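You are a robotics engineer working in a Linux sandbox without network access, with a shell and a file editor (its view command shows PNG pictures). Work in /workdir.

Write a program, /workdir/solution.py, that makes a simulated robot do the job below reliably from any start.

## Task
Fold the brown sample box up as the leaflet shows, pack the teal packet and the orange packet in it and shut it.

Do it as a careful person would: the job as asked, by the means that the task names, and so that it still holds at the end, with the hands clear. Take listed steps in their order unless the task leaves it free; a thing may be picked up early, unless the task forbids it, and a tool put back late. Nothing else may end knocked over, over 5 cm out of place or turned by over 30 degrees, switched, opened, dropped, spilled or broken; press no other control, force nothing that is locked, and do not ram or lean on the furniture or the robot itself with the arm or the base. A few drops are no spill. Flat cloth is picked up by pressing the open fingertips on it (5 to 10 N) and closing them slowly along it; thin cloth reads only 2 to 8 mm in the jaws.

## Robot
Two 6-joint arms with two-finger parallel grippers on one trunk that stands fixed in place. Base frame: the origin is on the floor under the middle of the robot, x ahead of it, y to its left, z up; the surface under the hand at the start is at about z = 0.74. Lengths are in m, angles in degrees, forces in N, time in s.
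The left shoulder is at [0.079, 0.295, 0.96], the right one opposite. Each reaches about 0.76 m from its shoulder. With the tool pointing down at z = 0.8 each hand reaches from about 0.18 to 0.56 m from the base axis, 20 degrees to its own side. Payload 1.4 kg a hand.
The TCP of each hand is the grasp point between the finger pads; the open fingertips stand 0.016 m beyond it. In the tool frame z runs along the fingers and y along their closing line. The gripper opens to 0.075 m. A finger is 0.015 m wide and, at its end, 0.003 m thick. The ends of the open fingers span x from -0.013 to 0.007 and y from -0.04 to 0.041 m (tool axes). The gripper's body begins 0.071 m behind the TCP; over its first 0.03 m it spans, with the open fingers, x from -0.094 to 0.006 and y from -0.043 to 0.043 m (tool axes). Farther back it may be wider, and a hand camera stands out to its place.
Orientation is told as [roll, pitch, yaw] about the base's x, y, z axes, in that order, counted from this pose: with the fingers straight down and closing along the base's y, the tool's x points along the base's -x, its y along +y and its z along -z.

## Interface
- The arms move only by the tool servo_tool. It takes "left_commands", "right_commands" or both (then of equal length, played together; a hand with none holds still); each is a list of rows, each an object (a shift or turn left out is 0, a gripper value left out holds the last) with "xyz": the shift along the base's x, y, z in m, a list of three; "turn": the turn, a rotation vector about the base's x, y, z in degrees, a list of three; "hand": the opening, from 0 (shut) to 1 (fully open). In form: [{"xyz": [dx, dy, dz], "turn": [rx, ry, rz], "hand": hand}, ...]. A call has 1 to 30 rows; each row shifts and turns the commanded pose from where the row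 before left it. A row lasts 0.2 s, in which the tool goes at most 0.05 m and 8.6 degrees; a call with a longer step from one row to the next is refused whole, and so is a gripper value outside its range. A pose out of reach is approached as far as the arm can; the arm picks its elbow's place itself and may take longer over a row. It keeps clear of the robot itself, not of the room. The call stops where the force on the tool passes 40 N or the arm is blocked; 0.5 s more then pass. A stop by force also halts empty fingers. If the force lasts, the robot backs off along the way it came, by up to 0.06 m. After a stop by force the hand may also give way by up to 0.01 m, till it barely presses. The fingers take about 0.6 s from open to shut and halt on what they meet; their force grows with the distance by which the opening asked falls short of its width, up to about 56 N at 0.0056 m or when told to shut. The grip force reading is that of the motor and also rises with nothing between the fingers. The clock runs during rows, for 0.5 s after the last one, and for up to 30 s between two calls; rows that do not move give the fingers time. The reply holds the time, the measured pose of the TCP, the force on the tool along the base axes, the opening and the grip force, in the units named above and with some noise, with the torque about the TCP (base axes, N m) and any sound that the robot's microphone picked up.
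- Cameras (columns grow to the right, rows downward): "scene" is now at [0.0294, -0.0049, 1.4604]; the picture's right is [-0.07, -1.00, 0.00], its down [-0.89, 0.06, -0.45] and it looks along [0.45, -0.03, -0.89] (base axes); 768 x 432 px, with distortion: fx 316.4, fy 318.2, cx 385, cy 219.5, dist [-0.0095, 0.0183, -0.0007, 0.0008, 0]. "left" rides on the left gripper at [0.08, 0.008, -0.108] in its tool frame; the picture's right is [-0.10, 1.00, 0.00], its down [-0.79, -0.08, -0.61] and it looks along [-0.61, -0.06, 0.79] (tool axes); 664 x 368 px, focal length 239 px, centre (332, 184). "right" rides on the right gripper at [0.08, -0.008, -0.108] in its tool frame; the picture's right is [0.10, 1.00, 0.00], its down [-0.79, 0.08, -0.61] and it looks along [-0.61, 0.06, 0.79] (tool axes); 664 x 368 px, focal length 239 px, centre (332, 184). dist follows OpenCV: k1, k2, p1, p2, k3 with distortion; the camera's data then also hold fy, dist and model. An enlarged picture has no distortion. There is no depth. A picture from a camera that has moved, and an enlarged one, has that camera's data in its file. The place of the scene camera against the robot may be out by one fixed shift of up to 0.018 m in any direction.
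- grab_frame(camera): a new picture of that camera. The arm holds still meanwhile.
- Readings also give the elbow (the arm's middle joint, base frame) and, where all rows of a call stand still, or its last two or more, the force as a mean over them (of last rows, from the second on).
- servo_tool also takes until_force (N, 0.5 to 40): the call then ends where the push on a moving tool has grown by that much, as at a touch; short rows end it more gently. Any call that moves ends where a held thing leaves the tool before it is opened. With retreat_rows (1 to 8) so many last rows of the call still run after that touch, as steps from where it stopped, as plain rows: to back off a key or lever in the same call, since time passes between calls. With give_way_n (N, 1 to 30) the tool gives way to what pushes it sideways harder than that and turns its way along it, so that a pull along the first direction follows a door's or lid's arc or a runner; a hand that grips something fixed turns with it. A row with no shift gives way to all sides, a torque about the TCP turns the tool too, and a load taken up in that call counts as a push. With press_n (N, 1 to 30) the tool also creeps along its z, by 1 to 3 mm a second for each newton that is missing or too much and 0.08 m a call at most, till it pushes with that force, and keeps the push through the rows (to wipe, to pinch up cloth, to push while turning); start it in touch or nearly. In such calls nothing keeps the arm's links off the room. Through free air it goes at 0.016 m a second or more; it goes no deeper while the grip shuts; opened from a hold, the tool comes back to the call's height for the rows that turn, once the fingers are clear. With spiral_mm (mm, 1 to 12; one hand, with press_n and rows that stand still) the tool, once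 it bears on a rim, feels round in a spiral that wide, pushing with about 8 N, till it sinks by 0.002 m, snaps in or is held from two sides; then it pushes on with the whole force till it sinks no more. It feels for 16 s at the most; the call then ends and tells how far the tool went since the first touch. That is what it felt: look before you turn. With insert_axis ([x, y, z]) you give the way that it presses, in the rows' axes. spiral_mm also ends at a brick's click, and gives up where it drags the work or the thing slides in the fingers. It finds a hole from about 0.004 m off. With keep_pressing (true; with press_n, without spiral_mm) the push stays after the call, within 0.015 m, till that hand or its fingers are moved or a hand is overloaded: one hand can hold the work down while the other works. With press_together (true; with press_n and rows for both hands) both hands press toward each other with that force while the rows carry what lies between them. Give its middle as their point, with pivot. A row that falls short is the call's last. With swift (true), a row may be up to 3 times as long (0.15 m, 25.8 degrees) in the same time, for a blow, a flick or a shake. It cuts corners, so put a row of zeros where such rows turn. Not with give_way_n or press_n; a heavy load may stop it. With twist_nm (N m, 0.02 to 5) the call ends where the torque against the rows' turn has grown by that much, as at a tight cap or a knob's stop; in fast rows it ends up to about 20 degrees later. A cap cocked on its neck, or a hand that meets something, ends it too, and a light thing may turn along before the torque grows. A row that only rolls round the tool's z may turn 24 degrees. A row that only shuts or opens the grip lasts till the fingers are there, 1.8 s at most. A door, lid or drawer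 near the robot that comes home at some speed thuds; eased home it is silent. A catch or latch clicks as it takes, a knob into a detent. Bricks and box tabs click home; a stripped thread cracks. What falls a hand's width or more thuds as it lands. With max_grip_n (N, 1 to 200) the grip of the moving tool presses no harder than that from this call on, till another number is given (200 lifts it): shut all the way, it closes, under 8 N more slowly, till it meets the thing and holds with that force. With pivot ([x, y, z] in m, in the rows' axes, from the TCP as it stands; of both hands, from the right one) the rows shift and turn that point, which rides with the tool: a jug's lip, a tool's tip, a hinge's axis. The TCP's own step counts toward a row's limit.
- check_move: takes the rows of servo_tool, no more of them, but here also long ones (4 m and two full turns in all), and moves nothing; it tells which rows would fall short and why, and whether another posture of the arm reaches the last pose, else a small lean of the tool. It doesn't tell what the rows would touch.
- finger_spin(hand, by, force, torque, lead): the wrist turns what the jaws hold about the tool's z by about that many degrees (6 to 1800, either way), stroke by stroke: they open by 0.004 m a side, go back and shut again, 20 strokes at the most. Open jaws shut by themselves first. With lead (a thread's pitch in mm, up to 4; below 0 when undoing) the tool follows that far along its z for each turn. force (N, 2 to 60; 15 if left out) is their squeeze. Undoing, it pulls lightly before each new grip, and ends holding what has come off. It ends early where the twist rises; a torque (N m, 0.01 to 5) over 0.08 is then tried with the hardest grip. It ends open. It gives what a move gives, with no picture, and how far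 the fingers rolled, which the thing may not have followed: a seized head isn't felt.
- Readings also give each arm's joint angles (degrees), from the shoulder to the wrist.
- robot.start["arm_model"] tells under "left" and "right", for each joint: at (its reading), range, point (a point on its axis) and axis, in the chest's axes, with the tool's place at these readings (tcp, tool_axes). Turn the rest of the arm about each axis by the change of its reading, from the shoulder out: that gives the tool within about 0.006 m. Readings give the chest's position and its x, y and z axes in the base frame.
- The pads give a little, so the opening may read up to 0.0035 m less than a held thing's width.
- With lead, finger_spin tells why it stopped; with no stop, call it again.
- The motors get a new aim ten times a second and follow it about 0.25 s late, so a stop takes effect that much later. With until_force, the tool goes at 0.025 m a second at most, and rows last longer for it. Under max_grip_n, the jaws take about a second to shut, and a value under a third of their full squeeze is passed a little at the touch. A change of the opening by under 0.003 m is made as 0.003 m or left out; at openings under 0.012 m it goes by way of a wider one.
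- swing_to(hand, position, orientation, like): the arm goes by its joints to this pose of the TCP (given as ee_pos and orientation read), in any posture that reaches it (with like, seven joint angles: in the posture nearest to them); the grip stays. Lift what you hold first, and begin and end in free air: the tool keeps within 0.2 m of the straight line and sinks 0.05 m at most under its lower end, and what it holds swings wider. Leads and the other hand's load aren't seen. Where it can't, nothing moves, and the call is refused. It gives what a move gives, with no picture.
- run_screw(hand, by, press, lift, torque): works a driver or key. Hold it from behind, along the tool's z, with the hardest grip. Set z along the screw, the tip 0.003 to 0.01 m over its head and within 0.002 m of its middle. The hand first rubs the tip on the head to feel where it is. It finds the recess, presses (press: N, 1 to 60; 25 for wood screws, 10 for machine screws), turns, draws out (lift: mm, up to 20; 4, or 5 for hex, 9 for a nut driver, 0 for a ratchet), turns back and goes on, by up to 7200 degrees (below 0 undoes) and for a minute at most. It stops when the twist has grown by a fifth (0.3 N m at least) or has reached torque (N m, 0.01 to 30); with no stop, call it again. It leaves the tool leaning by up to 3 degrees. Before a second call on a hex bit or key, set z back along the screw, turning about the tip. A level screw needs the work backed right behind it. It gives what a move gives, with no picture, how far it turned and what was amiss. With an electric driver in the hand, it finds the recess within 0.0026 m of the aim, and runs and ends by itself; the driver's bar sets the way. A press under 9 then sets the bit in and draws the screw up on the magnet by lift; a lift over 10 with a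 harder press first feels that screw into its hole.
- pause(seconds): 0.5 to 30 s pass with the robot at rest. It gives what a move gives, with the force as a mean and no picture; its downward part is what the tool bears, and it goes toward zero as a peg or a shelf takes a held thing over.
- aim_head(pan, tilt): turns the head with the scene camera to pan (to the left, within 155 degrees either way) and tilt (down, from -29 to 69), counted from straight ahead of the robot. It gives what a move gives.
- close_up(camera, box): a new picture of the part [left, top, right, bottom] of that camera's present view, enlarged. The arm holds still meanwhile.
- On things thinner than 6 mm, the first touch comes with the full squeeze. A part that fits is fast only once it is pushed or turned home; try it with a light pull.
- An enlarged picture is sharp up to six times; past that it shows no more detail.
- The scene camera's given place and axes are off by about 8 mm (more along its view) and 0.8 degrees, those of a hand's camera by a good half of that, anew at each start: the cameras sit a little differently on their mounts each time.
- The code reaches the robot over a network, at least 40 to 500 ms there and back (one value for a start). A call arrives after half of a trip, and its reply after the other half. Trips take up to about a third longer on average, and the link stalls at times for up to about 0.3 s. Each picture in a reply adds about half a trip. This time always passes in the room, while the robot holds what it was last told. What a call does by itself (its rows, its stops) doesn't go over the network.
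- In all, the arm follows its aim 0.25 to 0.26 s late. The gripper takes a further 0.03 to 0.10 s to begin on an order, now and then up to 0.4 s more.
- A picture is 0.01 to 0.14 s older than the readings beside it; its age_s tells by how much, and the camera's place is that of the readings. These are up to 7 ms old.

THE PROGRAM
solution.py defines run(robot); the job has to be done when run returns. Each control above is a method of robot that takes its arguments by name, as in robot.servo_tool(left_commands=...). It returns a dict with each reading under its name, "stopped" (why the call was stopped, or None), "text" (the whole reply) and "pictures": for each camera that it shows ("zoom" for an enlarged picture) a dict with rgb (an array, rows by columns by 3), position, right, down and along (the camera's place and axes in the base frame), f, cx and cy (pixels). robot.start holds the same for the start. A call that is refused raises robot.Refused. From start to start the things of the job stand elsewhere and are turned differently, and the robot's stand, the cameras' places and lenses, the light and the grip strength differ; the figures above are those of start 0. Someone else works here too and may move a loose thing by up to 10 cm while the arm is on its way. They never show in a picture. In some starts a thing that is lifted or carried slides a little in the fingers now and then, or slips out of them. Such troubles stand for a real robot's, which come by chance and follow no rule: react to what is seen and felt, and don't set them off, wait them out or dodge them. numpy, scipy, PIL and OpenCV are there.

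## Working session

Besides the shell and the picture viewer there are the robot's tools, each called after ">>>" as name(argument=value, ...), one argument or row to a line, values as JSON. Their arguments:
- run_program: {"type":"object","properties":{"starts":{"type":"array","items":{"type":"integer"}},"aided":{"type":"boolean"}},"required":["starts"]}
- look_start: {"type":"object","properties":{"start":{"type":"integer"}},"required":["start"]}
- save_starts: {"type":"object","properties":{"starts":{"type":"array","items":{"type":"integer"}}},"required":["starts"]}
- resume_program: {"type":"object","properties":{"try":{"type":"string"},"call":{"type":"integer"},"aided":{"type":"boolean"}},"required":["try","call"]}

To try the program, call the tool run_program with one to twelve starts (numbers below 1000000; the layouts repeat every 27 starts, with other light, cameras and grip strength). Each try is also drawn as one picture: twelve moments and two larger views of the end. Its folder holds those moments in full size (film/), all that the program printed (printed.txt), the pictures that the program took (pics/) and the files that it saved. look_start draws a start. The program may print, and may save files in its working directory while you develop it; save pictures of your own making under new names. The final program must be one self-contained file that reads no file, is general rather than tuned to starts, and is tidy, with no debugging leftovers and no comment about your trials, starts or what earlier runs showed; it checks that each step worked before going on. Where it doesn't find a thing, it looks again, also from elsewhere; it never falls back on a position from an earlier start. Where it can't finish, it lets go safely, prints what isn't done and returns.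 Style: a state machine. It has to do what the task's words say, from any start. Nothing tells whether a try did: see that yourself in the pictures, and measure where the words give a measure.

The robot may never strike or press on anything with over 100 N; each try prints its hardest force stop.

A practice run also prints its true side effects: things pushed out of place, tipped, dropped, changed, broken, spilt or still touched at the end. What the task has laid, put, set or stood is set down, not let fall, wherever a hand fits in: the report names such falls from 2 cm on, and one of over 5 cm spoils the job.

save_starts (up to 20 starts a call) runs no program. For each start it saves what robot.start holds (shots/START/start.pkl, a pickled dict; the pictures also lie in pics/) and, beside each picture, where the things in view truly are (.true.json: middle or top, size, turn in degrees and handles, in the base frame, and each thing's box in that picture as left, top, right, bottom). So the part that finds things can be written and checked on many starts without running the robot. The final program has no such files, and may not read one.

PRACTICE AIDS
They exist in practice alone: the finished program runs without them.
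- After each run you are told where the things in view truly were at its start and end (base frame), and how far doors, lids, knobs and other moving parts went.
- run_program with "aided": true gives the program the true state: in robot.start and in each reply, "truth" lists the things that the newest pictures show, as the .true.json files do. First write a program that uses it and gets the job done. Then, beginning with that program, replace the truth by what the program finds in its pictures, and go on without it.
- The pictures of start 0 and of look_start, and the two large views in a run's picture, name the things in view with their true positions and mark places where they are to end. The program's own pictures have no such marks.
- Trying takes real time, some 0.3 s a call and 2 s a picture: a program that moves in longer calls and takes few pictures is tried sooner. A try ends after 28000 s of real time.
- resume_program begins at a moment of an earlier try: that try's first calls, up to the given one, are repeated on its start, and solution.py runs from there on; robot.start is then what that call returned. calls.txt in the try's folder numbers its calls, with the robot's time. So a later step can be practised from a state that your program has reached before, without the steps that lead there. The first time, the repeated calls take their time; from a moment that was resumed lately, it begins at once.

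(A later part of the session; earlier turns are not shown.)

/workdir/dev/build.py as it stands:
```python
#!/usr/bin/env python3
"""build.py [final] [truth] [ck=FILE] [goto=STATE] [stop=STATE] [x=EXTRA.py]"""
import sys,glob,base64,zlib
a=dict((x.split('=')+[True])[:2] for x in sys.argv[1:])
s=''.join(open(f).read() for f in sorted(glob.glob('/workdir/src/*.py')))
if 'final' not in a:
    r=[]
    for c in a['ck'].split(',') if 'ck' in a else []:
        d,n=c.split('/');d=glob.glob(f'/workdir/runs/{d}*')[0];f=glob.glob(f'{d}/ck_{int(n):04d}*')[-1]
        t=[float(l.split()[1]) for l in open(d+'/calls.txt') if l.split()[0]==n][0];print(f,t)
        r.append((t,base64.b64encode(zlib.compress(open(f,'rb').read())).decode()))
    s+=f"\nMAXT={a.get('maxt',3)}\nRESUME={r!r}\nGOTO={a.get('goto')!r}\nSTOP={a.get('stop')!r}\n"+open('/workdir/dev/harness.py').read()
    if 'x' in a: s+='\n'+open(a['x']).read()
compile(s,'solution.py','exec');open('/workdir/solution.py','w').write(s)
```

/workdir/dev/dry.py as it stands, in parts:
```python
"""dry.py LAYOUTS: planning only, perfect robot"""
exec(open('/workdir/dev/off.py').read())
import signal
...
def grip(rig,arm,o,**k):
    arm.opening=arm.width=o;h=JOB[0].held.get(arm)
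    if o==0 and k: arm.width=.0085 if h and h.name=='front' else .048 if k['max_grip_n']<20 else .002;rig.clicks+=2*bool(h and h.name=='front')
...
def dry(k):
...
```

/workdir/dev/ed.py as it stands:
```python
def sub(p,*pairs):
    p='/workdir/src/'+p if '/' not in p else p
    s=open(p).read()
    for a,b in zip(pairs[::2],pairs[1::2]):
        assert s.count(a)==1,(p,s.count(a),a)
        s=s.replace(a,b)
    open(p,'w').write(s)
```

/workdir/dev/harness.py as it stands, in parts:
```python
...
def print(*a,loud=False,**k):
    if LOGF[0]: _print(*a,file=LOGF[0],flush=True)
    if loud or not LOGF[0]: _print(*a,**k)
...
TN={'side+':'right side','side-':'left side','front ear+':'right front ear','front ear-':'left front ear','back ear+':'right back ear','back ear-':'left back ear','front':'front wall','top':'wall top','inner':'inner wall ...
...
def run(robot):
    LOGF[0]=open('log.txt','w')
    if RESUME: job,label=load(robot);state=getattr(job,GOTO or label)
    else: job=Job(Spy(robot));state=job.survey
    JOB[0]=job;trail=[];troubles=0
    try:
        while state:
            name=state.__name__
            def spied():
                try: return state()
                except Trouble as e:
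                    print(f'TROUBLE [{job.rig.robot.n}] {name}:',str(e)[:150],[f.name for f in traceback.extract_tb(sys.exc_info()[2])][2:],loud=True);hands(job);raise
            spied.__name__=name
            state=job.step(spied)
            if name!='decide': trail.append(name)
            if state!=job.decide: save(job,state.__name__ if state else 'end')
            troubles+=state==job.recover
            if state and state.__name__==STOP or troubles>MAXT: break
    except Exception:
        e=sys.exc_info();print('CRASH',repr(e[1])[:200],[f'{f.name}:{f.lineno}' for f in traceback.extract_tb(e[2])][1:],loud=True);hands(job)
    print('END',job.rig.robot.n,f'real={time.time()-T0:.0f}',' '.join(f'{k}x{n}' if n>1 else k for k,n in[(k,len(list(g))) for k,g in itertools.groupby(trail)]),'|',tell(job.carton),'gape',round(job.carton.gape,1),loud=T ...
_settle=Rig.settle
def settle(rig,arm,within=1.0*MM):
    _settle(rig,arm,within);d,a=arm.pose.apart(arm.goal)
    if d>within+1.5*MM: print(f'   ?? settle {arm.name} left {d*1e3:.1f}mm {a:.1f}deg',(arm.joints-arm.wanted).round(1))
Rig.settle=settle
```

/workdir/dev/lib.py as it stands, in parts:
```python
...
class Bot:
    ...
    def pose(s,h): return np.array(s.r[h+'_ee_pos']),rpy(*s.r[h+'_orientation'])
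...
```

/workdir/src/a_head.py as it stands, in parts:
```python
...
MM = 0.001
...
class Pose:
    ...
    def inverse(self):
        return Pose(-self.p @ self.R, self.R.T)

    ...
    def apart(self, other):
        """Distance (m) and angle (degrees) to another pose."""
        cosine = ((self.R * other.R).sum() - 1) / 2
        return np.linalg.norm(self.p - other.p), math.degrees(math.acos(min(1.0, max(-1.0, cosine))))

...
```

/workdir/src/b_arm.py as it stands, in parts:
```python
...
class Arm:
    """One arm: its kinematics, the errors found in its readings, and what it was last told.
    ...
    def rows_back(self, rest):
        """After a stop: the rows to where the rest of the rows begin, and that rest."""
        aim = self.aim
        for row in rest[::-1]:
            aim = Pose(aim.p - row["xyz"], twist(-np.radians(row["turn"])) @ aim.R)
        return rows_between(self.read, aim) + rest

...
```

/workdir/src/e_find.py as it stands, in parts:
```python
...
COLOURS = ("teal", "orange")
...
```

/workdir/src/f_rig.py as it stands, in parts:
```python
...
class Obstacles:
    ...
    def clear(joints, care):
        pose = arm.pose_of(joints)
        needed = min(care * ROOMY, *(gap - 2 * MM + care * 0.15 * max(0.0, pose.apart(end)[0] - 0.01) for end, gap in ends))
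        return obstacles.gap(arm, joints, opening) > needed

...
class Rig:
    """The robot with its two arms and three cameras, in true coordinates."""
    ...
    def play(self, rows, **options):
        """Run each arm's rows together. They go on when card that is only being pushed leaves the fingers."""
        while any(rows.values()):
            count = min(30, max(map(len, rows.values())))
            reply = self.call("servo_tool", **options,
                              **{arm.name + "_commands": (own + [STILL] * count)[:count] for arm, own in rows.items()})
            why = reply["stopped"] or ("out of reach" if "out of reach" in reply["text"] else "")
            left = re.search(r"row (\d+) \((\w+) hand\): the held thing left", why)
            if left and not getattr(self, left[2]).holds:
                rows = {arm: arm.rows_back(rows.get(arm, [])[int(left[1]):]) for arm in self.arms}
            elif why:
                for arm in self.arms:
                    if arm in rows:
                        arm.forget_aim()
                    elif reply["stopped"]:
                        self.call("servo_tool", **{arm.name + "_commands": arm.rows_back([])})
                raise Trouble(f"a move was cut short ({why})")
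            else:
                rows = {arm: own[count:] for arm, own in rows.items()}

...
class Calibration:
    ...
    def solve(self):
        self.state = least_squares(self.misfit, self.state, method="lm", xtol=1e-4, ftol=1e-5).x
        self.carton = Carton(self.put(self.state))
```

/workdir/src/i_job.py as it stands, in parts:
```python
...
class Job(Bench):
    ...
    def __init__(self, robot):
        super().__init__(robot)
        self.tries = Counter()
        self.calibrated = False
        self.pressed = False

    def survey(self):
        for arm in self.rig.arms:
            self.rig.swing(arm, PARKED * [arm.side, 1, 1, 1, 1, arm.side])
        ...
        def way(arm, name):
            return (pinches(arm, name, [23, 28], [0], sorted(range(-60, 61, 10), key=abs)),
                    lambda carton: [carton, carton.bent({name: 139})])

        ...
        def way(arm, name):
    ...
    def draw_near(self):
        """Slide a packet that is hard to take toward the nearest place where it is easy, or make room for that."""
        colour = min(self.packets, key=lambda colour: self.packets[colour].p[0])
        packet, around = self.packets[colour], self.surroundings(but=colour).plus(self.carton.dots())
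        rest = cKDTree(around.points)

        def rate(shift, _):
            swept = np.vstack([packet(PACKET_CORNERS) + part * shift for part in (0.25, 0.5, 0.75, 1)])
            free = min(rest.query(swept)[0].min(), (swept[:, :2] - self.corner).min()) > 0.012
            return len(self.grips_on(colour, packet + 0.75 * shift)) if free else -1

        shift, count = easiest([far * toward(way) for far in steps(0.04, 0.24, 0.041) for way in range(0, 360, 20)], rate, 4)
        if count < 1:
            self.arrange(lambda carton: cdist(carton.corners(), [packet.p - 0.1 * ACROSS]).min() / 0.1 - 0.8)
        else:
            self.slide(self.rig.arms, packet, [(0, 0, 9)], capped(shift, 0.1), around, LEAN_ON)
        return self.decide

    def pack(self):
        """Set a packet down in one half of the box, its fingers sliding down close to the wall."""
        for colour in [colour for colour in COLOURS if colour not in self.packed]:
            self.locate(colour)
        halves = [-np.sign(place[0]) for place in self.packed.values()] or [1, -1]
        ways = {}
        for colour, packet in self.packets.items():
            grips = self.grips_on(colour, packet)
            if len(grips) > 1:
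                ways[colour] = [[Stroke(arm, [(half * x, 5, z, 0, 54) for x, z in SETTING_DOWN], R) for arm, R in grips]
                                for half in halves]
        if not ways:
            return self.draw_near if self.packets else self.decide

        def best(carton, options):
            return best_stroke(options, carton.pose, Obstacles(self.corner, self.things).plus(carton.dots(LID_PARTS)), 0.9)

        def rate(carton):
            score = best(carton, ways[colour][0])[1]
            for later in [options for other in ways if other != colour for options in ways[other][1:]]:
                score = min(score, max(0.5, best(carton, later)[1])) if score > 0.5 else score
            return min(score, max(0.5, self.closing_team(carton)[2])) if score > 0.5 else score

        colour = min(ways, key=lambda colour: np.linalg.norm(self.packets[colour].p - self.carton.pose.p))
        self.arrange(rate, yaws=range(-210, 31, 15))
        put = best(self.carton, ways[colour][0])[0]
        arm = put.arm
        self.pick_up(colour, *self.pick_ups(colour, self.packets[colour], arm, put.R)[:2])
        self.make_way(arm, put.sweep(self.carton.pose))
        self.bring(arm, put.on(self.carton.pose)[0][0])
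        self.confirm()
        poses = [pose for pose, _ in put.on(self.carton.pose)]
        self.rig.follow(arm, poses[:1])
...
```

```bash
cd /workdir && python3 - <<'E'
import sys;sys.path.insert(0,'/workdir/dev')
from ed import sub
sub('f_rig.py',
'''        while any(rows.values()):
''','''        patience = 10
        while any(rows.values()):
''',
'''            if left and not getattr(self, left[2]).holds:
                rows = {arm: arm.rows_back(rows.get(arm, [])[int(left[1]):]) for arm in self.arms}
''','''            if left and patience and not getattr(self, left[2]).holds:
                patience -= 1
                rows = {arm: arm.rows_back(rows.get(arm, [])[int(left[1]) - 1:]) for arm in self.arms}
''')
sub('i_job.py',
'''        self.pressed = False

''','''        self.pressed = False
        self.order = list(COLOURS)

''',
'''        colour = min(self.packets, key=lambda colour: self.packets[colour].p[0])
''','''        colour = min(self.packets, key=self.order.index)
''',
'''        if count < 1:
''','''        if count < 1:
            self.order.reverse()
''',
'''        halves = [-np.sign''','''        if not self.packets:
            return self.decide
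        halves = [-np.sign''',
'''        if not ways:
            return self.draw_near if self.packets else self.decide
''','''        colour = min(self.packets, key=self.order.index)
        if colour not in ways:
            return self.draw_near
''',
'''        colour = min(ways, key=lambda colour: np.linalg.norm(self.packets[colour].p - self.carton.pose.p))
''','')
sub('/workdir/dev/harness.py',
'''    _settle(rig,arm,within);d,a=arm.pose.apart(arm.goal)
    if d>within+1.5*MM: print(f'   ?? settle {arm.name} left {d*1e3:.1f}mm {a:.1f}deg',(arm.joints-arm.wanted).round(1))
''','''    HIST.clear();_settle(rig,arm,within);d,a=arm.pose.apart(arm.goal)
    if d>within+2.5*MM or len(HIST)>5:
        print(f'   ?? settle {arm.name} left {d*1e3:.1f}mm {a:.1f}deg',(arm.joints-arm.wanted).round(1),'elbow',arm.wanted[2].round())
        for h in HIST: print('      hist',*h)
HIST=[]
_ll=Arm.learn_lag
def learn_lag(arm):
    HIST.append((round(arm.pose.apart(arm.goal)[0]*1e3,1),'err',(arm.joints-arm.wanted).round(1)[1:4],'lag',(arm.solve(arm.aim,True)-arm.joints).round(1)[1:4],'way',arm.way.round(1)[1:4]));_ll(arm)
Arm.learn_lag=learn_lag
''',
'''    print('END',''','''    t=job.rig.robot.truth
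    if t: print('TRUE',[t[TN[n]]['now'] for n in('front','top','inner','back','lid','flap')],[(job.carton.pose.inverse()(t[c+' packet']['centre'])/MM).round().tolist() for c in COLOURS],loud=True)
    print('END',''')
E
sed -n '/def pack/,/def bring/p' src/i_job.py | head -32; cat dev/dry.py | head -70
```

```text
    def pack(self):
        """Set a packet down in one half of the box, its fingers sliding down close to the wall."""
        for colour in [colour for colour in COLOURS if colour not in self.packed]:
            self.locate(colour)
        if not self.packets:
            return self.decide
        halves = [-np.sign(place[0]) for place in self.packed.values()] or [1, -1]
        ways = {}
        for colour, packet in self.packets.items():
            grips = self.grips_on(colour, packet)
            if len(grips) > 1:
                ways[colour] = [[Stroke(arm, [(half * x, 5, z, 0, 54) for x, z in SETTING_DOWN], R) for arm, R in grips]
                                for half in halves]
        colour = min(self.packets, key=self.order.index)
        if colour not in ways:
            return self.draw_near

        def best(carton, options):
            return best_stroke(options, carton.pose, Obstacles(self.corner, self.things).plus(carton.dots(LID_PARTS)), 0.9)

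        def rate(carton):
            score = best(carton, ways[colour][0])[1]
            for later in [options for other in ways if other != colour for options in ways[other][1:]]:
                score = min(score, max(0.5, best(carton, later)[1])) if score > 0.5 else score
            return min(score, max(0.5, self.closing_team(carton)[2])) if score > 0.5 else score

        self.arrange(rate, yaws=range(-210, 31, 15))
        put = best(self.carton, ways[colour][0])[0]
        arm = put.arm
        self.pick_up(colour, *self.pick_ups(colour, self.packets[colour], arm, put.R)[:2])
        self.make_way(arm, put.sweep(self.carton.pose))
        self.bring(arm, put.on(self.carton.pose)[0][0])
"""dry.py LAYOUTS: planning only, perfect robot"""
exec(open('/workdir/dev/off.py').read())
import signal
def drive(rig,paths,pace=1,openings=None):
    for arm,path in paths.items():
        arm.wanted=arm.joints=path[-1];arm.pose=arm.goal
        if openings and arm in openings and openings[arm]!=arm.opening: arm.opening=arm.width=openings[arm]
    rig.robot.n+=1
Rig.drive=drive;Rig.settle=lambda *a:None;Rig.wait=lambda *a:None;Rig.insist=lambda s,arm,pose,*a,**k:s.follow(arm,pose)
def grip(rig,arm,o,**k):
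    arm.opening=arm.width=o;h=JOB[0].held.get(arm)
    if o==0 and k: arm.width=.0085 if h and h.name=='front' else .048 if k['max_grip_n']<20 else .002;rig.clicks+=2*bool(h and h.name=='front')
Rig.grip=grip
rng=np.random.default_rng(1)
def look(job,**k):
    c=job.carton
    if c.tilt<1 and not job.held: job.carton=Carton.lying(*(c.pose.p[:2]+rng.normal(0,.003,2)),c.yaw+rng.normal(0,1.2),c.angles)
Job.look=look
def locate(s,c):
    if c not in s.packets: s.packed[c]=np.array([(-1)**len(s.packed)*.028,0,0])
Job.locate=locate
Rig.view=lambda *a:None
def find_packet(v,colour,*a): return JOB[0].packets.get(colour)
_slide=Job.slide
def slide(s,arms,frame,spots,shift,*a):
    r=_slide(s,arms,frame,spots,shift,*a)
    for c,p in s.packets.items():
        if p is frame: s.packets[c]=p+.8*shift;LOG.append('DRAG')
    return r
Job.slide=slide
LOG=[]
def say(*a):
    if a[0]=='carry to': LOG.append(f'>({a[1][0]*100:.0f},{a[1][1]*100:.0f},{a[2]})')
    elif a[0]=='pinch': LOG.append(a[1][0].upper())
def T(): return ''
AB=dict(first_side='s1',second_side='s2',square_side='sq',turn_ear='ear',raise_front='fr',lock_front='lock',raise_back='bk',raise_wing='w',square_wing='W',bend_flap='fl',bend_lid='lid')
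def dry(k):
    job=pickle.load(open(f'/workdir/dev/stock/{k}.pkl','rb'));JOB[0]=job;LOG.clear();job.rig.robot=types.SimpleNamespace(n=0)
    for k_,v in Job(types.SimpleNamespace(start=st0)).__dict__.items(): job.__dict__.setdefault(k_,v)
    t0=time.time();n=0;st=job.decide
    try:
        while n<45:
            st=job.decide() if st==job.decide else st;n+=1;job.tries[st and st.__name__]+=1
            if st==job.finish: break
            LOG.append(' '+AB.get(st.__name__,st.__name__)+':');t=time.time();st=st()
            if time.time()-t>25: LOG.append(f'[{time.time()-t:.0f}s]')
        else: LOG.append(' LOOP')
    except Trouble as e:
        LOG.append(f' FAIL {e} {[f.name for f in traceback.extract_tb(sys.exc_info()[2])][1:]} {tell(job.carton)}');pickle.dump(job,open(f'/tmp/dry_{k}.pkl','wb'))
    print(k,np.round(job.corner,2),''.join(LOG),f'| {time.time()-t0:.0f}s carries {sum(l[0]==">" for l in LOG)}',flush=True)
if __name__=='__main__':
    for k in sys.argv[1:]: dry(int(k))
```

```bash
cd /workdir && python3 dev/build.py maxt=5 && (timeout 500 python3 dev/dry.py 2 > /tmp/d1.txt 2>&1 & timeout 500 python3 dev/dry.py 23 > /tmp/d2.txt 2>&1; wait); cat /tmp/d1.txt /tmp/d2.txt | cut -c1-900
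```

```text
Traceback (most recent call last):
  File "/workdir/dev/dry.py", line 52, in <module>
    for k in sys.argv[1:]: dry(int(k))
                           ~~~^^^^^^^^
  File "/workdir/dev/dry.py", line 45, in dry
    LOG.append(' '+AB.get(st.__name__,st.__name__)+':');t=time.time();st=st()
                                                                         ~~^^
  File "/workdir/src/i_job.py", line 290, in lock_front
    self.pinch_walls(arm, keys[-1][0])
    ~~~~~~~~~~~~~~~~^^^^^^^^^^^^^^^^^^
  File "/workdir/src/i_job.py", line 303, in pinch_walls
    self.rig.squeeze(arm, DOUBLE_WALL, 30)
    ~~~~~~~~~~~~~~~~^^^^^^^^^^^^^^^^^^^^^^
  File "harness", line 58, in new
  File "harness", line 67, in <lambda>
AttributeError: 'types.SimpleNamespace' object has no attribute 'last'
Traceback (most recent call last):
  File "/workdir/dev/dry.py", line 52, in <module>
    for k in sys.argv[1:]: dry(int(k))
                           ~~~^^^^^^^^
  File "/workdir/dev/dry.py", line 45, in dry
    LOG.append(' '+AB.get(st.__name__,st.__name__)+':');t=time.time();st=st()
                                                                         ~~^^
  File "/workdir/src/i_job.py", line 290, in lock_front
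    self.pinch_walls(arm, keys[-1][0])
    ~~~~~~~~~~~~~~~~^^^^^^^^^^^^^^^^^^
  File "/workdir/src/i_job.py", line 303, in pinch_walls
    self.rig.squeeze(arm, DOUBLE_WALL, 30)
    ~~~~~~~~~~~~~~~~^^^^^^^^^^^^^^^^^^^^^^
  File "harness", line 58, in new
  File "harness", line 67, in <lambda>
AttributeError: 'types.SimpleNamespace' object has no attribute 'last'
```

```bash
cd /workdir && python3 - <<'E'
import sys;sys.path.insert(0,'/workdir/dev')
from ed import sub
sub('/workdir/dev/dry.py','Rig.grip=grip\n','Rig.grip=grip;Rig.squeeze=lambda s,arm,o,f:grip(s,arm,o,max_grip_n=f)\n',
"    t0=time.time();n=0","    for a in job.rig.arms: a.holds=False\n    t0=time.time();n=0")
E
(timeout 500 python3 dev/dry.py 2 > /tmp/d1.txt 2>&1 & timeout 500 python3 dev/dry.py 23 > /tmp/d2.txt 2>&1; wait); cat /tmp/d1.txt /tmp/d2.txt | cut -c1-900
```

```text
2 [ 0.31 -0.33]  s1: s1:R s2:RL sq:R sq:R ear:>(42,-21,-120)RR ear:R ear:>(42,-21,-135)RR ear:>(42,-21,-165)RR fr:R lock:>(42,-17,165)R bk:>(42,-17,-165)RR w:>(42,-17,-150)RR w:>(46,-17,-30)RR W:>(38,-17,-75)R[44s] lay_flat:R fl:>(38,-17,-45)RL lid:>(38,-17,-180)RR pack: pack: draw_near:DRAG pack: shut: press_home: | 108s carries 10
23 [ 0.16 -0.23]  s1: s1: s1:R turn_round: sq:>(38,-7,150)RR turn_round:>(44,-9,175)R>(41,-16,-100)R s1:R sq:R ear:>(38,-15,-120)RR ear:R ear:>(42,-15,-135)RR ear:>(42,-15,-165)RR fr:R lock:>(42,-15,150)R[35s] bk:>(38,-3,-135)RR w:R w:>(38,-3,-45)RL W:>(38,-3,-90)R lay_flat:L fl:>(38,-3,-45)RL lid:>(38,-3,-30)RL pack: pack: draw_near:DRAG pack: shut: press_home: | 100s carries 12
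```

>>> run_program(
  starts=[27,33,35,36,37,39,40,42,50,53,38,47],
  aided=true,
)

```text
start 27: the program ran to its end; ended at 1745 s after 923 calls; force stops 0; side effects: none; picture: runs/074_start27/film.png
truly, at the start (base frame, m): brown sample box middle [0.386, -0.034, 0.741], turned -114.0 degrees; teal packet middle [0.317, 0.179, 0.749], turned -1.0 degrees; brown sample box inside top [0.388, -0.035, 0.743], turned -114.0 degrees; orange packet middle [0.532, 0.175, 0.749], turned -48.0 degrees; brown sample box right front ear middle [0.268, -0.086, 0.741], turned to -0.0 degrees (shut 90.0, open 0.0); brown sample box front wall middle [0.308, 0.0, 0.741], turned to -0.0 degrees (shut 90.0, open 0.0); brown sample box wall top middle [0.283, 0.011, 0.741], turned to -0.0 degrees (shut 90.0, open 0.0); brown sample box inner wall middle [0.258, 0.022, 0.741], turned to 0.0 degrees (shut 90.0, open 0.0); brown sample box right side middle [0.348, -0.122, 0.741], turned to -0.0 degrees (shut 90.0, open 0.0); brown sample box left front ear middle [0.345, 0.088, 0.741], turned to -0.0 degrees (shut 90.0, open 0.0); brown sample box right back ear middle [0.426, -0.156, 0.741], turned to 0.0 degrees (shut 90.0, open 0.0); brown sample box left side middle [0.425, 0.053, 0.741], turned to -0.0 degrees (shut 90.0, open 0.0); brown sample box back wall middle [0.465, -0.069, 0.741], turned to -0.0 degrees (shut 90.0, open 0.0); brown sample box left back ear middle [0.503, 0.019, 0.741], turned to 0.0 degrees (shut 90.0, open 0.0); brown sample box right lid wing middle [0.507, -0.18, 0.741], turned to 0.0 degrees (shut 90.0, open 0.0); brown sample box lid middle [0.539, -0.101, 0.741], turned to -0.0 degrees (shut 90.0, open 0.0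)
truly, at the end (base frame, m): brown sample box middle [0.388, -0.02, 0.741], turned -148.0 degrees; teal packet middle [0.369, -0.037, 0.752], turned -149.0 degrees; brown sample box inside top [0.389, -0.021, 0.743], turned -148.0 degrees; orange packet middle [0.552, 0.253, 0.749], turned -48.0 degrees; spool of white cord middle [0.45, 0.31, 0.763], turned 180.0 degrees; brown sample box left side middle [0.449, 0.018, 0.766], turned to 88.7 degrees (shut 90.0, open 0.0); brown sample box wall top middle [0.357, 0.03, 0.79], turned to 80.7 degrees (shut 90.0, open 0.0); brown sample box front wall middle [0.356, 0.033, 0.766], turned to 89.5 degrees (shut 90.0, open 0.0); brown sample box inner wall middle [0.359, 0.027, 0.767], turned to 98.3 degrees (shut 90.0, open 0.0); leaflet middle [0.807, 0.088, 0.873], turned -86.0 degrees; brown sample box left back ear middle [0.456, -0.044, 0.766], turned to 93.9 degrees (shut 90.0, open 0.0); brown sample box left lid wing middle [0.495, -0.071, 0.832], turned to 99.7 degrees (shut 90.0, open 0.0); blue shorts middle [0.494, 0.58, 0.773], its own corners (two of the hem, then the upper outer ends) [[0.449, 0.591, 0.741], [0.457, 0.462, 0.741], [0.562, 0.462, 0.746], [0.587, 0.611, 0.742]], the middle of its top edge [0.514, 0.505, 0.741], 18% lying open; brown sample box back wall middle [0.431, -0.089, 0.756], turned to 36.9 degrees (shut 90.0, open 0.0); brown sample box lid middle [0.449, -0.118, 0.825], turned to 37.1 degrees (shut 90.0, open 0.0); brown sample box right side middle [0.328, -0.057, 0.766], turned to 91.3 degrees (shut 90.0, open 0.0)
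truly, parts that move: brown sample box right front ear turns from 90 (shut) to 0 (open) degrees: -0 at the start, -12.7 to 149.7 on the way, 89.6 at the end; brown sample box front wall turns from 90 (shut) to 0 (open) degrees: -0 at the start, -0 to 90.9 on the way, 89.5 at the end; brown sample box wall top turns from 90 (shut) to 0 (open) degrees: -0 at the start, -0 to 98 on the way, 80.7 at the end; brown sample box inner wall turns from 90 (shut) to 0 (open) degrees: 0 at the start, 0 to 105.1 on the way, 98.3 at the end; brown sample box right side turns from 90 (shut) to 0 (open) degrees: -0 at the start, -0 to 142.5 on the way, 91.3 at the end; brown sample box left front ear turns from 90 (shut) to 0 (open) degrees: -0 at the start, -12 to 154.5 on the way, 89.6 at the end; brown sample box right back ear turns from 90 (shut) to 0 (open) degrees: 0 at the start, -13 to 147.8 on the way, 87.7 at the end; brown sample box left side turns from 90 (shut) to 0 (open) degrees: -0 at the start, -0 to 142.2 on the way, 88.7 at the end
TROUBLE [831] pack: the orange packet is not where it was ['pick_up']
TROUBLE [851] pack: the orange packet is not where it was ['pick_up']
TROUBLE [869] pack: the orange packet is not where it was ['pick_up']
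TROUBLE [887] pack: the orange packet is not where it was ['pick_up']
TROUBLE [905] pack: the orange packet is not where it was ['pick_up']
TROUBLE [923] pack: the orange packet is not where it was ['pick_up']
TRUE [89.5, 80.7, 98.3, 36.9, 37.1, 51.7] [[15.0, 4.0, 11.0], [-291.0, -151.0, 8.0]]
END 923 real=2156 survey calibrate first_sidex2 second_side square_sidex2 turn_earx4 raise_front lock_front raise_back raise_wingx2 square_wing lay_flat bend_flap bend_lid packx2 draw_near pack recover pack recover pack recover pack recover pack recover pack | (380,-26) yaw -149.0 b=35 l=40 fl=50 w+=103 w-=101 gape 104.4

start 33: the program ran to its end; ended at 1964 s after 1033 calls; force stops 0; side effects: none; picture: runs/074_start33/film.png
truly, at the start (base frame, m): brown sample box middle [0.412, -0.032, 0.741], turned -70.0 degrees; teal packet middle [0.331, 0.267, 0.749], turned -104.0 degrees; brown sample box inside top [0.414, -0.031, 0.743], turned -70.0 degrees; orange packet middle [0.592, 0.178, 0.749], turned -112.0 degrees; brown sample box inner wall middle [0.28, -0.079, 0.741], turned to -0.0 degrees (shut 90.0, open 0.0); brown sample box wall top middle [0.305, -0.07, 0.741], turned to -0.0 degrees (shut 90.0, open 0.0); brown sample box front wall middle [0.331, -0.061, 0.741], turned to -0.0 degrees (shut 90.0, open 0.0); brown sample box left front ear middle [0.298, 0.029, 0.741], turned to -0.0 degrees (shut 90.0, open 0.0); brown sample box right front ear middle [0.362, -0.151, 0.741], turned to -0.0 degrees (shut 90.0, open 0.0); brown sample box left side middle [0.38, 0.058, 0.741], turned to -0.0 degrees (shut 90.0, open 0.0); brown sample box right side middle [0.444, -0.122, 0.741], turned to -0.0 degrees (shut 90.0, open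 0.0); brown sample box back wall middle [0.493, -0.003, 0.741], turned to -0.0 degrees (shut 90.0, open 0.0); brown sample box left back ear middle [0.46, 0.086, 0.741], turned to 0.0 degrees (shut 90.0, open 0.0); brown sample box right back ear middle [0.524, -0.093, 0.741], turned to 0.0 degrees (shut 90.0, open 0.0); blue shorts middle [0.544, 0.58, 0.773], its own corners (two of the hem, then the upper outer ends) [[0.499, 0.591, 0.741], [0.507, 0.462, 0.741], [0.612, 0.462, 0.746], [0.637, 0.611, 0.742]], the middle of its top edge [0.564, 0.505, 0.741], 18% lying open; spool of white cord middle [0.5, 0.31, 0.763], turned 180.0 degrees
truly, at the end (base frame, m): brown sample box middle [0.355, -0.01, 0.741], turned -23.0 degrees; blue shorts middle [0.544, 0.58, 0.773], its own corners (two of the hem, then the upper outer ends) [[0.499, 0.591, 0.741], [0.507, 0.462, 0.741], [0.612, 0.462, 0.746], [0.637, 0.611, 0.742]], the middle of its top edge [0.564, 0.505, 0.741], 18% lying open; spool of white cord middle [0.5, 0.31, 0.763], turned 180.0 degrees
truly, parts that move: brown sample box inner wall turns from 90 (shut) to 0 (open) degrees: -0 at the start, -0 to 103.4 on the way, 97.2 at the end; brown sample box wall top turns from 90 (shut) to 0 (open) degrees: -0 at the start, -0 to 98.2 on the way, 81.8 at the end; brown sample box front wall turns from 90 (shut) to 0 (open) degrees: -0 at the start, -0 to 90.8 on the way, 89.5 at the end; brown sample box left front ear turns from 90 (shut) to 0 (open) degrees: -0 at the start, -13.3 to 146 on the way, 89.6 at the end; brown sample box right front ear turns from 90 (shut) to 0 (open) degrees: -0 at the start, -13.2 to 148.7 on the way, 89.6 at the end; brown sample box left side turns from 90 (shut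) to 0 (open) degrees: -0 at the start, -0 to 142.8 on the way, 89.9 at the end; brown sample box right side turns from 90 (shut) to 0 (open) degrees: -0 at the start, -0 to 142.7 on the way, 90.4 at the end; brown sample box back wall turns from 90 (shut) to 0 (open) degrees: -0 at the start, -0.8 to 90.5 on the way, 87.4 at the end
TROUBLE [392] raise_front: there is no place for the carton that suits the next step ['roll', 'prepare', 'arrange']
TRUE [89.5, 81.8, 97.2, 87.4, 92.1, 87.4] [[14.0, 5.0, 11.0], [-45.0, 9.0, 11.0]]
END 1033 real=2438 survey calibrate first_sidex3 second_side square_sidex2 turn_earx4 raise_front recover raise_front lock_front raise_back raise_wingx2 square_wing lay_flat square_wing lay_flat bend_flap bend_lid packx2 draw_near pack draw_near pack shut press_home finish | (370,-13) yaw -23.1 b=90 l=88 fl=90 w+=104 w-=103 gape 2.4

start 35: the program ran to its end; ended at 299 s after 157 calls; force stops 0; side effects: none; picture: runs/074_start35/film.png
truly, at the start (base frame, m): brown sample box middle [0.347, -0.004, 0.741], turned -75.0 degrees; teal packet middle [0.409, 0.184, 0.749], turned 95.0 degrees; brown sample box inside top [0.349, -0.003, 0.743], turned -75.0 degrees; orange packet middle [0.279, 0.216, 0.749], turned -132.0 degrees; spool of white cord middle [0.4, 0.31, 0.763], turned 180.0 degrees; brown sample box right front ear middle [0.288, -0.119, 0.741], turned to -0.0 degrees (shut 90.0, open 0.0); brown sample box front wall middle [0.264, -0.026, 0.741], turned to -0.0 degrees (shut 90.0, open 0.0); brown sample box wall top middle [0.238, -0.034, 0.741], turned to -0.0 degrees (shut 90.0, open 0.0); brown sample box inner wall middle [0.212, -0.041, 0.741], turned to 0.0 degrees (shut 90.0,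 open 0.0); brown sample box right side middle [0.372, -0.096, 0.741], turned to -0.0 degrees (shut 90.0, open 0.0); brown sample box left back ear middle [0.404, 0.111, 0.741], turned to 0.0 degrees (shut 90.0, open 0.0); brown sample box left lid wing middle [0.488, 0.122, 0.741], turned to 0.0 degrees (shut 90.0, open 0.0); brown sample box left front ear middle [0.238, 0.065, 0.741], turned to -0.0 degrees (shut 90.0, open 0.0); brown sample box left side middle [0.322, 0.088, 0.741], turned to -0.0 degrees (shut 90.0, open 0.0); blue shorts middle [0.444, 0.581, 0.773], its own corners (two of the hem, then the upper outer ends) [[0.399, 0.591, 0.741], [0.407, 0.462, 0.741], [0.512, 0.462, 0.746], [0.537, 0.611, 0.742]], the middle of its top edge [0.464, 0.505, 0.741], 18% lying open; brown sample box right back ear middle [0.454, -0.074, 0.741], turned to 0.0 degrees (shut 90.0, open 0.0)
truly, at the end (base frame, m): brown sample box middle [0.402, -0.045, 0.742], turned -76.0 degrees; teal packet middle [0.409, 0.184, 0.749], turned 95.0 degrees; brown sample box inside top [0.404, -0.045, 0.743], turned -76.0 degrees; orange packet middle [0.279, 0.216, 0.749], turned -132.0 degrees; brown sample box left back ear middle [0.462, 0.068, 0.742], turned to 1.3 degrees (shut 90.0, open 0.0); brown sample box left side middle [0.379, 0.047, 0.742], turned to 0.6 degrees (shut 90.0, open 0.0); brown sample box right side middle [0.423, -0.133, 0.757], turned to 38.6 degrees (shut 90.0, open 0.0); brown sample box right front ear middle [0.339, -0.154, 0.756], turned to -0.0 degrees (shut 90.0, open 0.0); brown sample box left lid wing middle [0.546, 0.077, 0.742], turned to 0.1 degrees (shut 90.0, open 0.0); brown sample box back wall middle [0.485, -0.025, 0.742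], turned to -0.1 degrees (shut 90.0, open 0.0); brown sample box right back ear middle [0.506, -0.113, 0.757], turned to 0.1 degrees (shut 90.0, open 0.0); brown sample box left front ear middle [0.294, 0.027, 0.742], turned to 0.1 degrees (shut 90.0, open 0.0); brown sample box front wall middle [0.319, -0.066, 0.742], turned to 0.0 degrees (shut 90.0, open 0.0); brown sample box lid middle [0.564, -0.006, 0.742], turned to 0.2 degrees (shut 90.0, open 0.0); brown sample box wall top middle [0.292, -0.072, 0.742], turned to -0.0 degrees (shut 90.0, open 0.0); brown sample box inner wall middle [0.266, -0.079, 0.742], turned to -0.0 degrees (shut 90.0, open 0.0)
truly, parts that move: brown sample box right front ear turns from 90 (shut) to 0 (open) degrees: -0 at the start, -0 to -0 on the way, -0 at the end; brown sample box front wall turns from 90 (shut) to 0 (open) degrees: -0 at the start, -0 to 0.2 on the way, 0 at the end; brown sample box wall top turns from 90 (shut) to 0 (open) degrees: -0 at the start, -0 to -0 on the way, -0 at the end; brown sample box inner wall turns from 90 (shut) to 0 (open) degrees: 0 at the start, 0 to 0 on the way, -0 at the end; brown sample box right side turns from 90 (shut) to 0 (open) degrees: -0 at the start, -0 to 101.6 on the way, 38.6 at the end; brown sample box left back ear turns from 90 (shut) to 0 (open) degrees: 0 at the start, 0 to 1.9 on the way, 1.3 at the end; brown sample box left lid wing turns from 90 (shut) to 0 (open) degrees: 0 at the start, 0 to 0.1 on the way, 0.1 at the end; brown sample box left front ear turns from 90 (shut) to 0 (open) degrees: -0 at the start, -0 to 0.1 on the way, 0.1 at the end
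TROUBLE [108] second_side: the left hand has no good grip on the side- ['grasp']
TROUBLE [121] second_side: the right hand has no good grip on the side+ ['arrange', 'carry', 'carry', 'grasp']
TROUBLE [130] second_side: the right hand has no good grip on the side+ ['arrange', 'carry', 'carry', 'grasp']
TROUBLE [139] second_side: the right hand has no good grip on the side+ ['arrange', 'carry', 'carry', 'grasp']
TROUBLE [148] second_side: the right hand has no good grip on the side+ ['arrange', 'carry', 'carry', 'grasp']
TROUBLE [157] second_side: the right hand has no good grip on the side+ ['arrange', 'carry', 'carry', 'grasp']
TRUE [0.0, -0.0, -0.0, -0.1, 0.2, 0.0] [[-220.0, 66.0, 7.0], [-282.0, -53.0, 7.0]]
END 157 real=353 survey calibrate first_sidex3 second_side recover second_side recover second_side recover second_side recover second_side recover second_side | (396,-46) yaw -76.5 s+=38 gape 180.0

start 36: the program ran to its end; ended at 1836 s after 1006 calls; force stops 0; side effects: orange packet was let fall 3 cm into its place; picture: runs/074_start36/film.png
truly, at the start (base frame, m): brown sample box middle [0.372, -0.024, 0.741], turned -61.0 degrees; teal packet middle [0.271, 0.182, 0.749], turned -41.0 degrees; brown sample box inside top [0.373, -0.023, 0.743], turned -61.0 degrees; orange packet middle [0.385, 0.163, 0.749], turned 124.0 degrees; brown sample box front wall middle [0.297, -0.066, 0.741], turned to -0.0 degrees (shut 90.0, open 0.0); brown sample box wall top middle [0.273, -0.079, 0.741], turned to -0.0 degrees (shut 90.0, open 0.0); brown sample box left front ear middle [0.249, 0.016, 0.741], turned to -0.0 degrees (shut 90.0, open 0.0); brown sample box inner wall middle [0.25, -0.093, 0.741], turned to 0.0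 degrees (shut 90.0, open 0.0); spool of white cord middle [0.45, 0.26, 0.763], turned -180.0 degrees; brown sample box left side middle [0.325, 0.059, 0.741], turned to -0.0 degrees (shut 90.0, open 0.0); brown sample box right front ear middle [0.342, -0.15, 0.741], turned to -0.0 degrees (shut 90.0, open 0.0); brown sample box right side middle [0.419, -0.107, 0.741], turned to -0.0 degrees (shut 90.0, open 0.0); brown sample box left back ear middle [0.399, 0.101, 0.741], turned to 0.0 degrees (shut 90.0, open 0.0); brown sample box back wall middle [0.447, 0.018, 0.741], turned to -0.0 degrees (shut 90.0, open 0.0); brown sample box left lid wing middle [0.478, 0.133, 0.741], turned to 0.0 degrees (shut 90.0, open 0.0); brown sample box right back ear middle [0.493, -0.065, 0.741], turned to 0.0 degrees (shut 90.0, open 0.0)
truly, at the end (base frame, m): brown sample box middle [0.396, -0.079, 0.741], turned 155.0 degrees; blue shorts middle [0.494, 0.531, 0.773], its own corners (two of the hem, then the upper outer ends) [[0.448, 0.541, 0.741], [0.457, 0.412, 0.741], [0.561, 0.413, 0.746], [0.587, 0.561, 0.742]], the middle of its top edge [0.514, 0.455, 0.741], 18% lying open; spool of white cord middle [0.45, 0.26, 0.763], turned -180.0 degrees; brown sample box back wall middle [0.37, -0.136, 0.766], turned to 87.3 degrees (shut 90.0, open 0.0); brown sample box left back ear middle [0.412, -0.151, 0.766], turned to 89.4 degrees (shut 90.0, open 0.0); brown sample box right back ear middle [0.332, -0.114, 0.765], turned to 89.5 degrees (shut 90.0, open 0.0)
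truly, parts that move: brown sample box front wall turns from 90 (shut) to 0 (open) degrees: -0 at the start, -0.3 to 90.8 on the way, 89.4 at the end; brown sample box wall top turns from 90 (shut) to 0 (open) degrees: -0 at the start, -0 to 98 on the way, 89.6 at the end; brown sample box left front ear turns from 90 (shut) to 0 (open) degrees: -0 at the start, -14.2 to 156.3 on the way, 89.6 at the end; brown sample box inner wall turns from 90 (shut) to 0 (open) degrees: 0 at the start, 0 to 104.4 on the way, 89.6 at the end; brown sample box left side turns from 90 (shut) to 0 (open) degrees: -0 at the start, -0 to 143.2 on the way, 89.2 at the end; brown sample box right front ear turns from 90 (shut) to 0 (open) degrees: -0 at the start, -12.6 to 146.7 on the way, 89.6 at the end; brown sample box right side turns from 90 (shut) to 0 (open) degrees: -0 at the start, -0 to 142.4 on the way, 91.1 at the end; brown sample box left back ear turns from 90 (shut) to 0 (open) degrees: 0 at the start, -14.5 to 148 on the way, 89.4 at the end
TROUBLE [567] square_wing: a move was cut short (out of reach) ['follow', 'drive', 'play']
TROUBLE [713] lay_flat: a move was cut short (out of reach) ['let_go', 'withdraw', 'follow', 'drive', 'play']
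TRUE [89.4, 89.6, 89.6, 87.3, 91.3, 88.1] [[31.0, 12.0, 10.0], [-31.0, 13.0, 10.0]]
END 1006 real=2328 survey calibrate first_sidex4 second_side square_sidex2 turn_earx4 raise_front lock_front raise_back raise_wingx2 square_wing recover lay_flat square_wing lay_flat recover bend_flap bend_lid packx2 shut press_home finish | (399,-77) yaw 155.5 b=89 l=88 fl=90 w+=104 w-=103 gape 2.9

start 37: the program ran to its end; ended at 1835 s after 964 calls; force stops 0; side effects: orange packet was dropped, not set down; orange packet was let fall 7 cm into its place; picture: runs/074_start37/film.png
truly, at the start (base frame, m): brown sample box middle [0.393, -0.089, 0.741], turned -123.0 degrees; teal packet middle [0.322, 0.123, 0.749], turned 130.0 degrees; brown sample box inside top [0.394, -0.089, 0.743], turned -123.0 degrees; orange packet middle [0.487, 0.155, 0.749], turned 6.0 degrees; brown sample box right front ear middle [0.267, -0.121, 0.741], turned to -0.0 degrees (shut 90.0, open 0.0); brown sample box right side middle [0.341, -0.169, 0.741], turned to -0.0 degrees (shut 90.0, open 0.0); brown sample box front wall middle [0.321, -0.042, 0.741], turned to -0.0 degrees (shut 90.0, open 0.0); brown sample box wall top middle [0.298, -0.027, 0.741], turned to -0.0 degrees (shut 90.0, open 0.0); brown sample box inner wall middle [0.275, -0.012, 0.741], turned to 0.0 degrees (shut 90.0, open 0.0); brown sample box right back ear middle [0.412, -0.215, 0.741], turned to 0.0 degrees (shut 90.0, open 0.0); brown sample box back wall middle [0.465, -0.135, 0.741], turned to -0.0 degrees (shut 90.0, open 0.0); brown sample box left front ear middle [0.372, 0.039, 0.741], turned to -0.0 degrees (shut 90.0, open 0.0); brown sample box left side middle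 [0.445, -0.008, 0.741], turned to -0.0 degrees (shut 90.0, open 0.0); spool of white cord middle [0.45, 0.26, 0.763], turned 180.0 degrees; brown sample box left back ear middle [0.516, -0.055, 0.741], turned to 0.0 degrees (shut 90.0, open 0.0); brown sample box right lid wing middle [0.488, -0.252, 0.741], turned to 0.0 degrees (shut 90.0, open 0.0)
truly, at the end (base frame, m): brown sample box middle [0.346, -0.04, 0.741], turned -153.0 degrees; blue shorts middle [0.494, 0.53, 0.773], its own corners (two of the hem, then the upper outer ends) [[0.448, 0.541, 0.741], [0.457, 0.412, 0.741], [0.562, 0.412, 0.746], [0.587, 0.561, 0.742]], the middle of its top edge [0.514, 0.455, 0.741], 18% lying open; spool of white cord middle [0.45, 0.26, 0.763], turned 180.0 degrees
truly, parts that move: brown sample box right front ear turns from 90 (shut) to 0 (open) degrees: -0 at the start, -13.1 to 149.3 on the way, 89.6 at the end; brown sample box right side turns from 90 (shut) to 0 (open) degrees: -0 at the start, -0 to 142.7 on the way, 90.7 at the end; brown sample box front wall turns from 90 (shut) to 0 (open) degrees: -0 at the start, -0 to 90.8 on the way, 89.5 at the end; brown sample box wall top turns from 90 (shut) to 0 (open) degrees: -0 at the start, -0 to 97.8 on the way, 80.6 at the end; brown sample box inner wall turns from 90 (shut) to 0 (open) degrees: 0 at the start, 0 to 108.4 on the way, 98.4 at the end; brown sample box right back ear turns from 90 (shut) to 0 (open) degrees: 0 at the start, -13.3 to 154.3 on the way, 89.5 at the end; brown sample box back wall turns from 90 (shut) to 0 (open) degrees: -0 at the start, -1.4 to 90.5 on the way, 87.4 at the end; brown sample box left front ear turns from 90 (shut) to 0 (open) degrees: -0 at the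 start, -12.3 to 156.5 on the way, 89.6 at the end
TROUBLE [870] pack: a move was cut short (stopped in row 9 (left hand): the held thing left the tool; the commanded pose is now the measured one) ['bring', 'travel', 'drive', 'play']
TRUE [89.5, 80.6, 98.4, 87.4, 92.1, 87.5] [[37.0, 6.0, 11.0], [-25.0, 3.0, 11.0]]
END 964 real=2232 survey calibrate first_sidex3 second_side square_sidex2 turn_earx4 raise_front lock_front raise_back raise_wingx2 square_wing lay_flat square_wing lay_flat bend_flap bend_lid packx2 recover pack shut press_home finish | (354,-40) yaw -152.2 b=90 l=88 fl=90 w+=100 w-=101 gape 1.8

start 39: the program ran to its end; ended at 1729 s after 933 calls; force stops 0; side effects: none; picture: runs/074_start39/film.png
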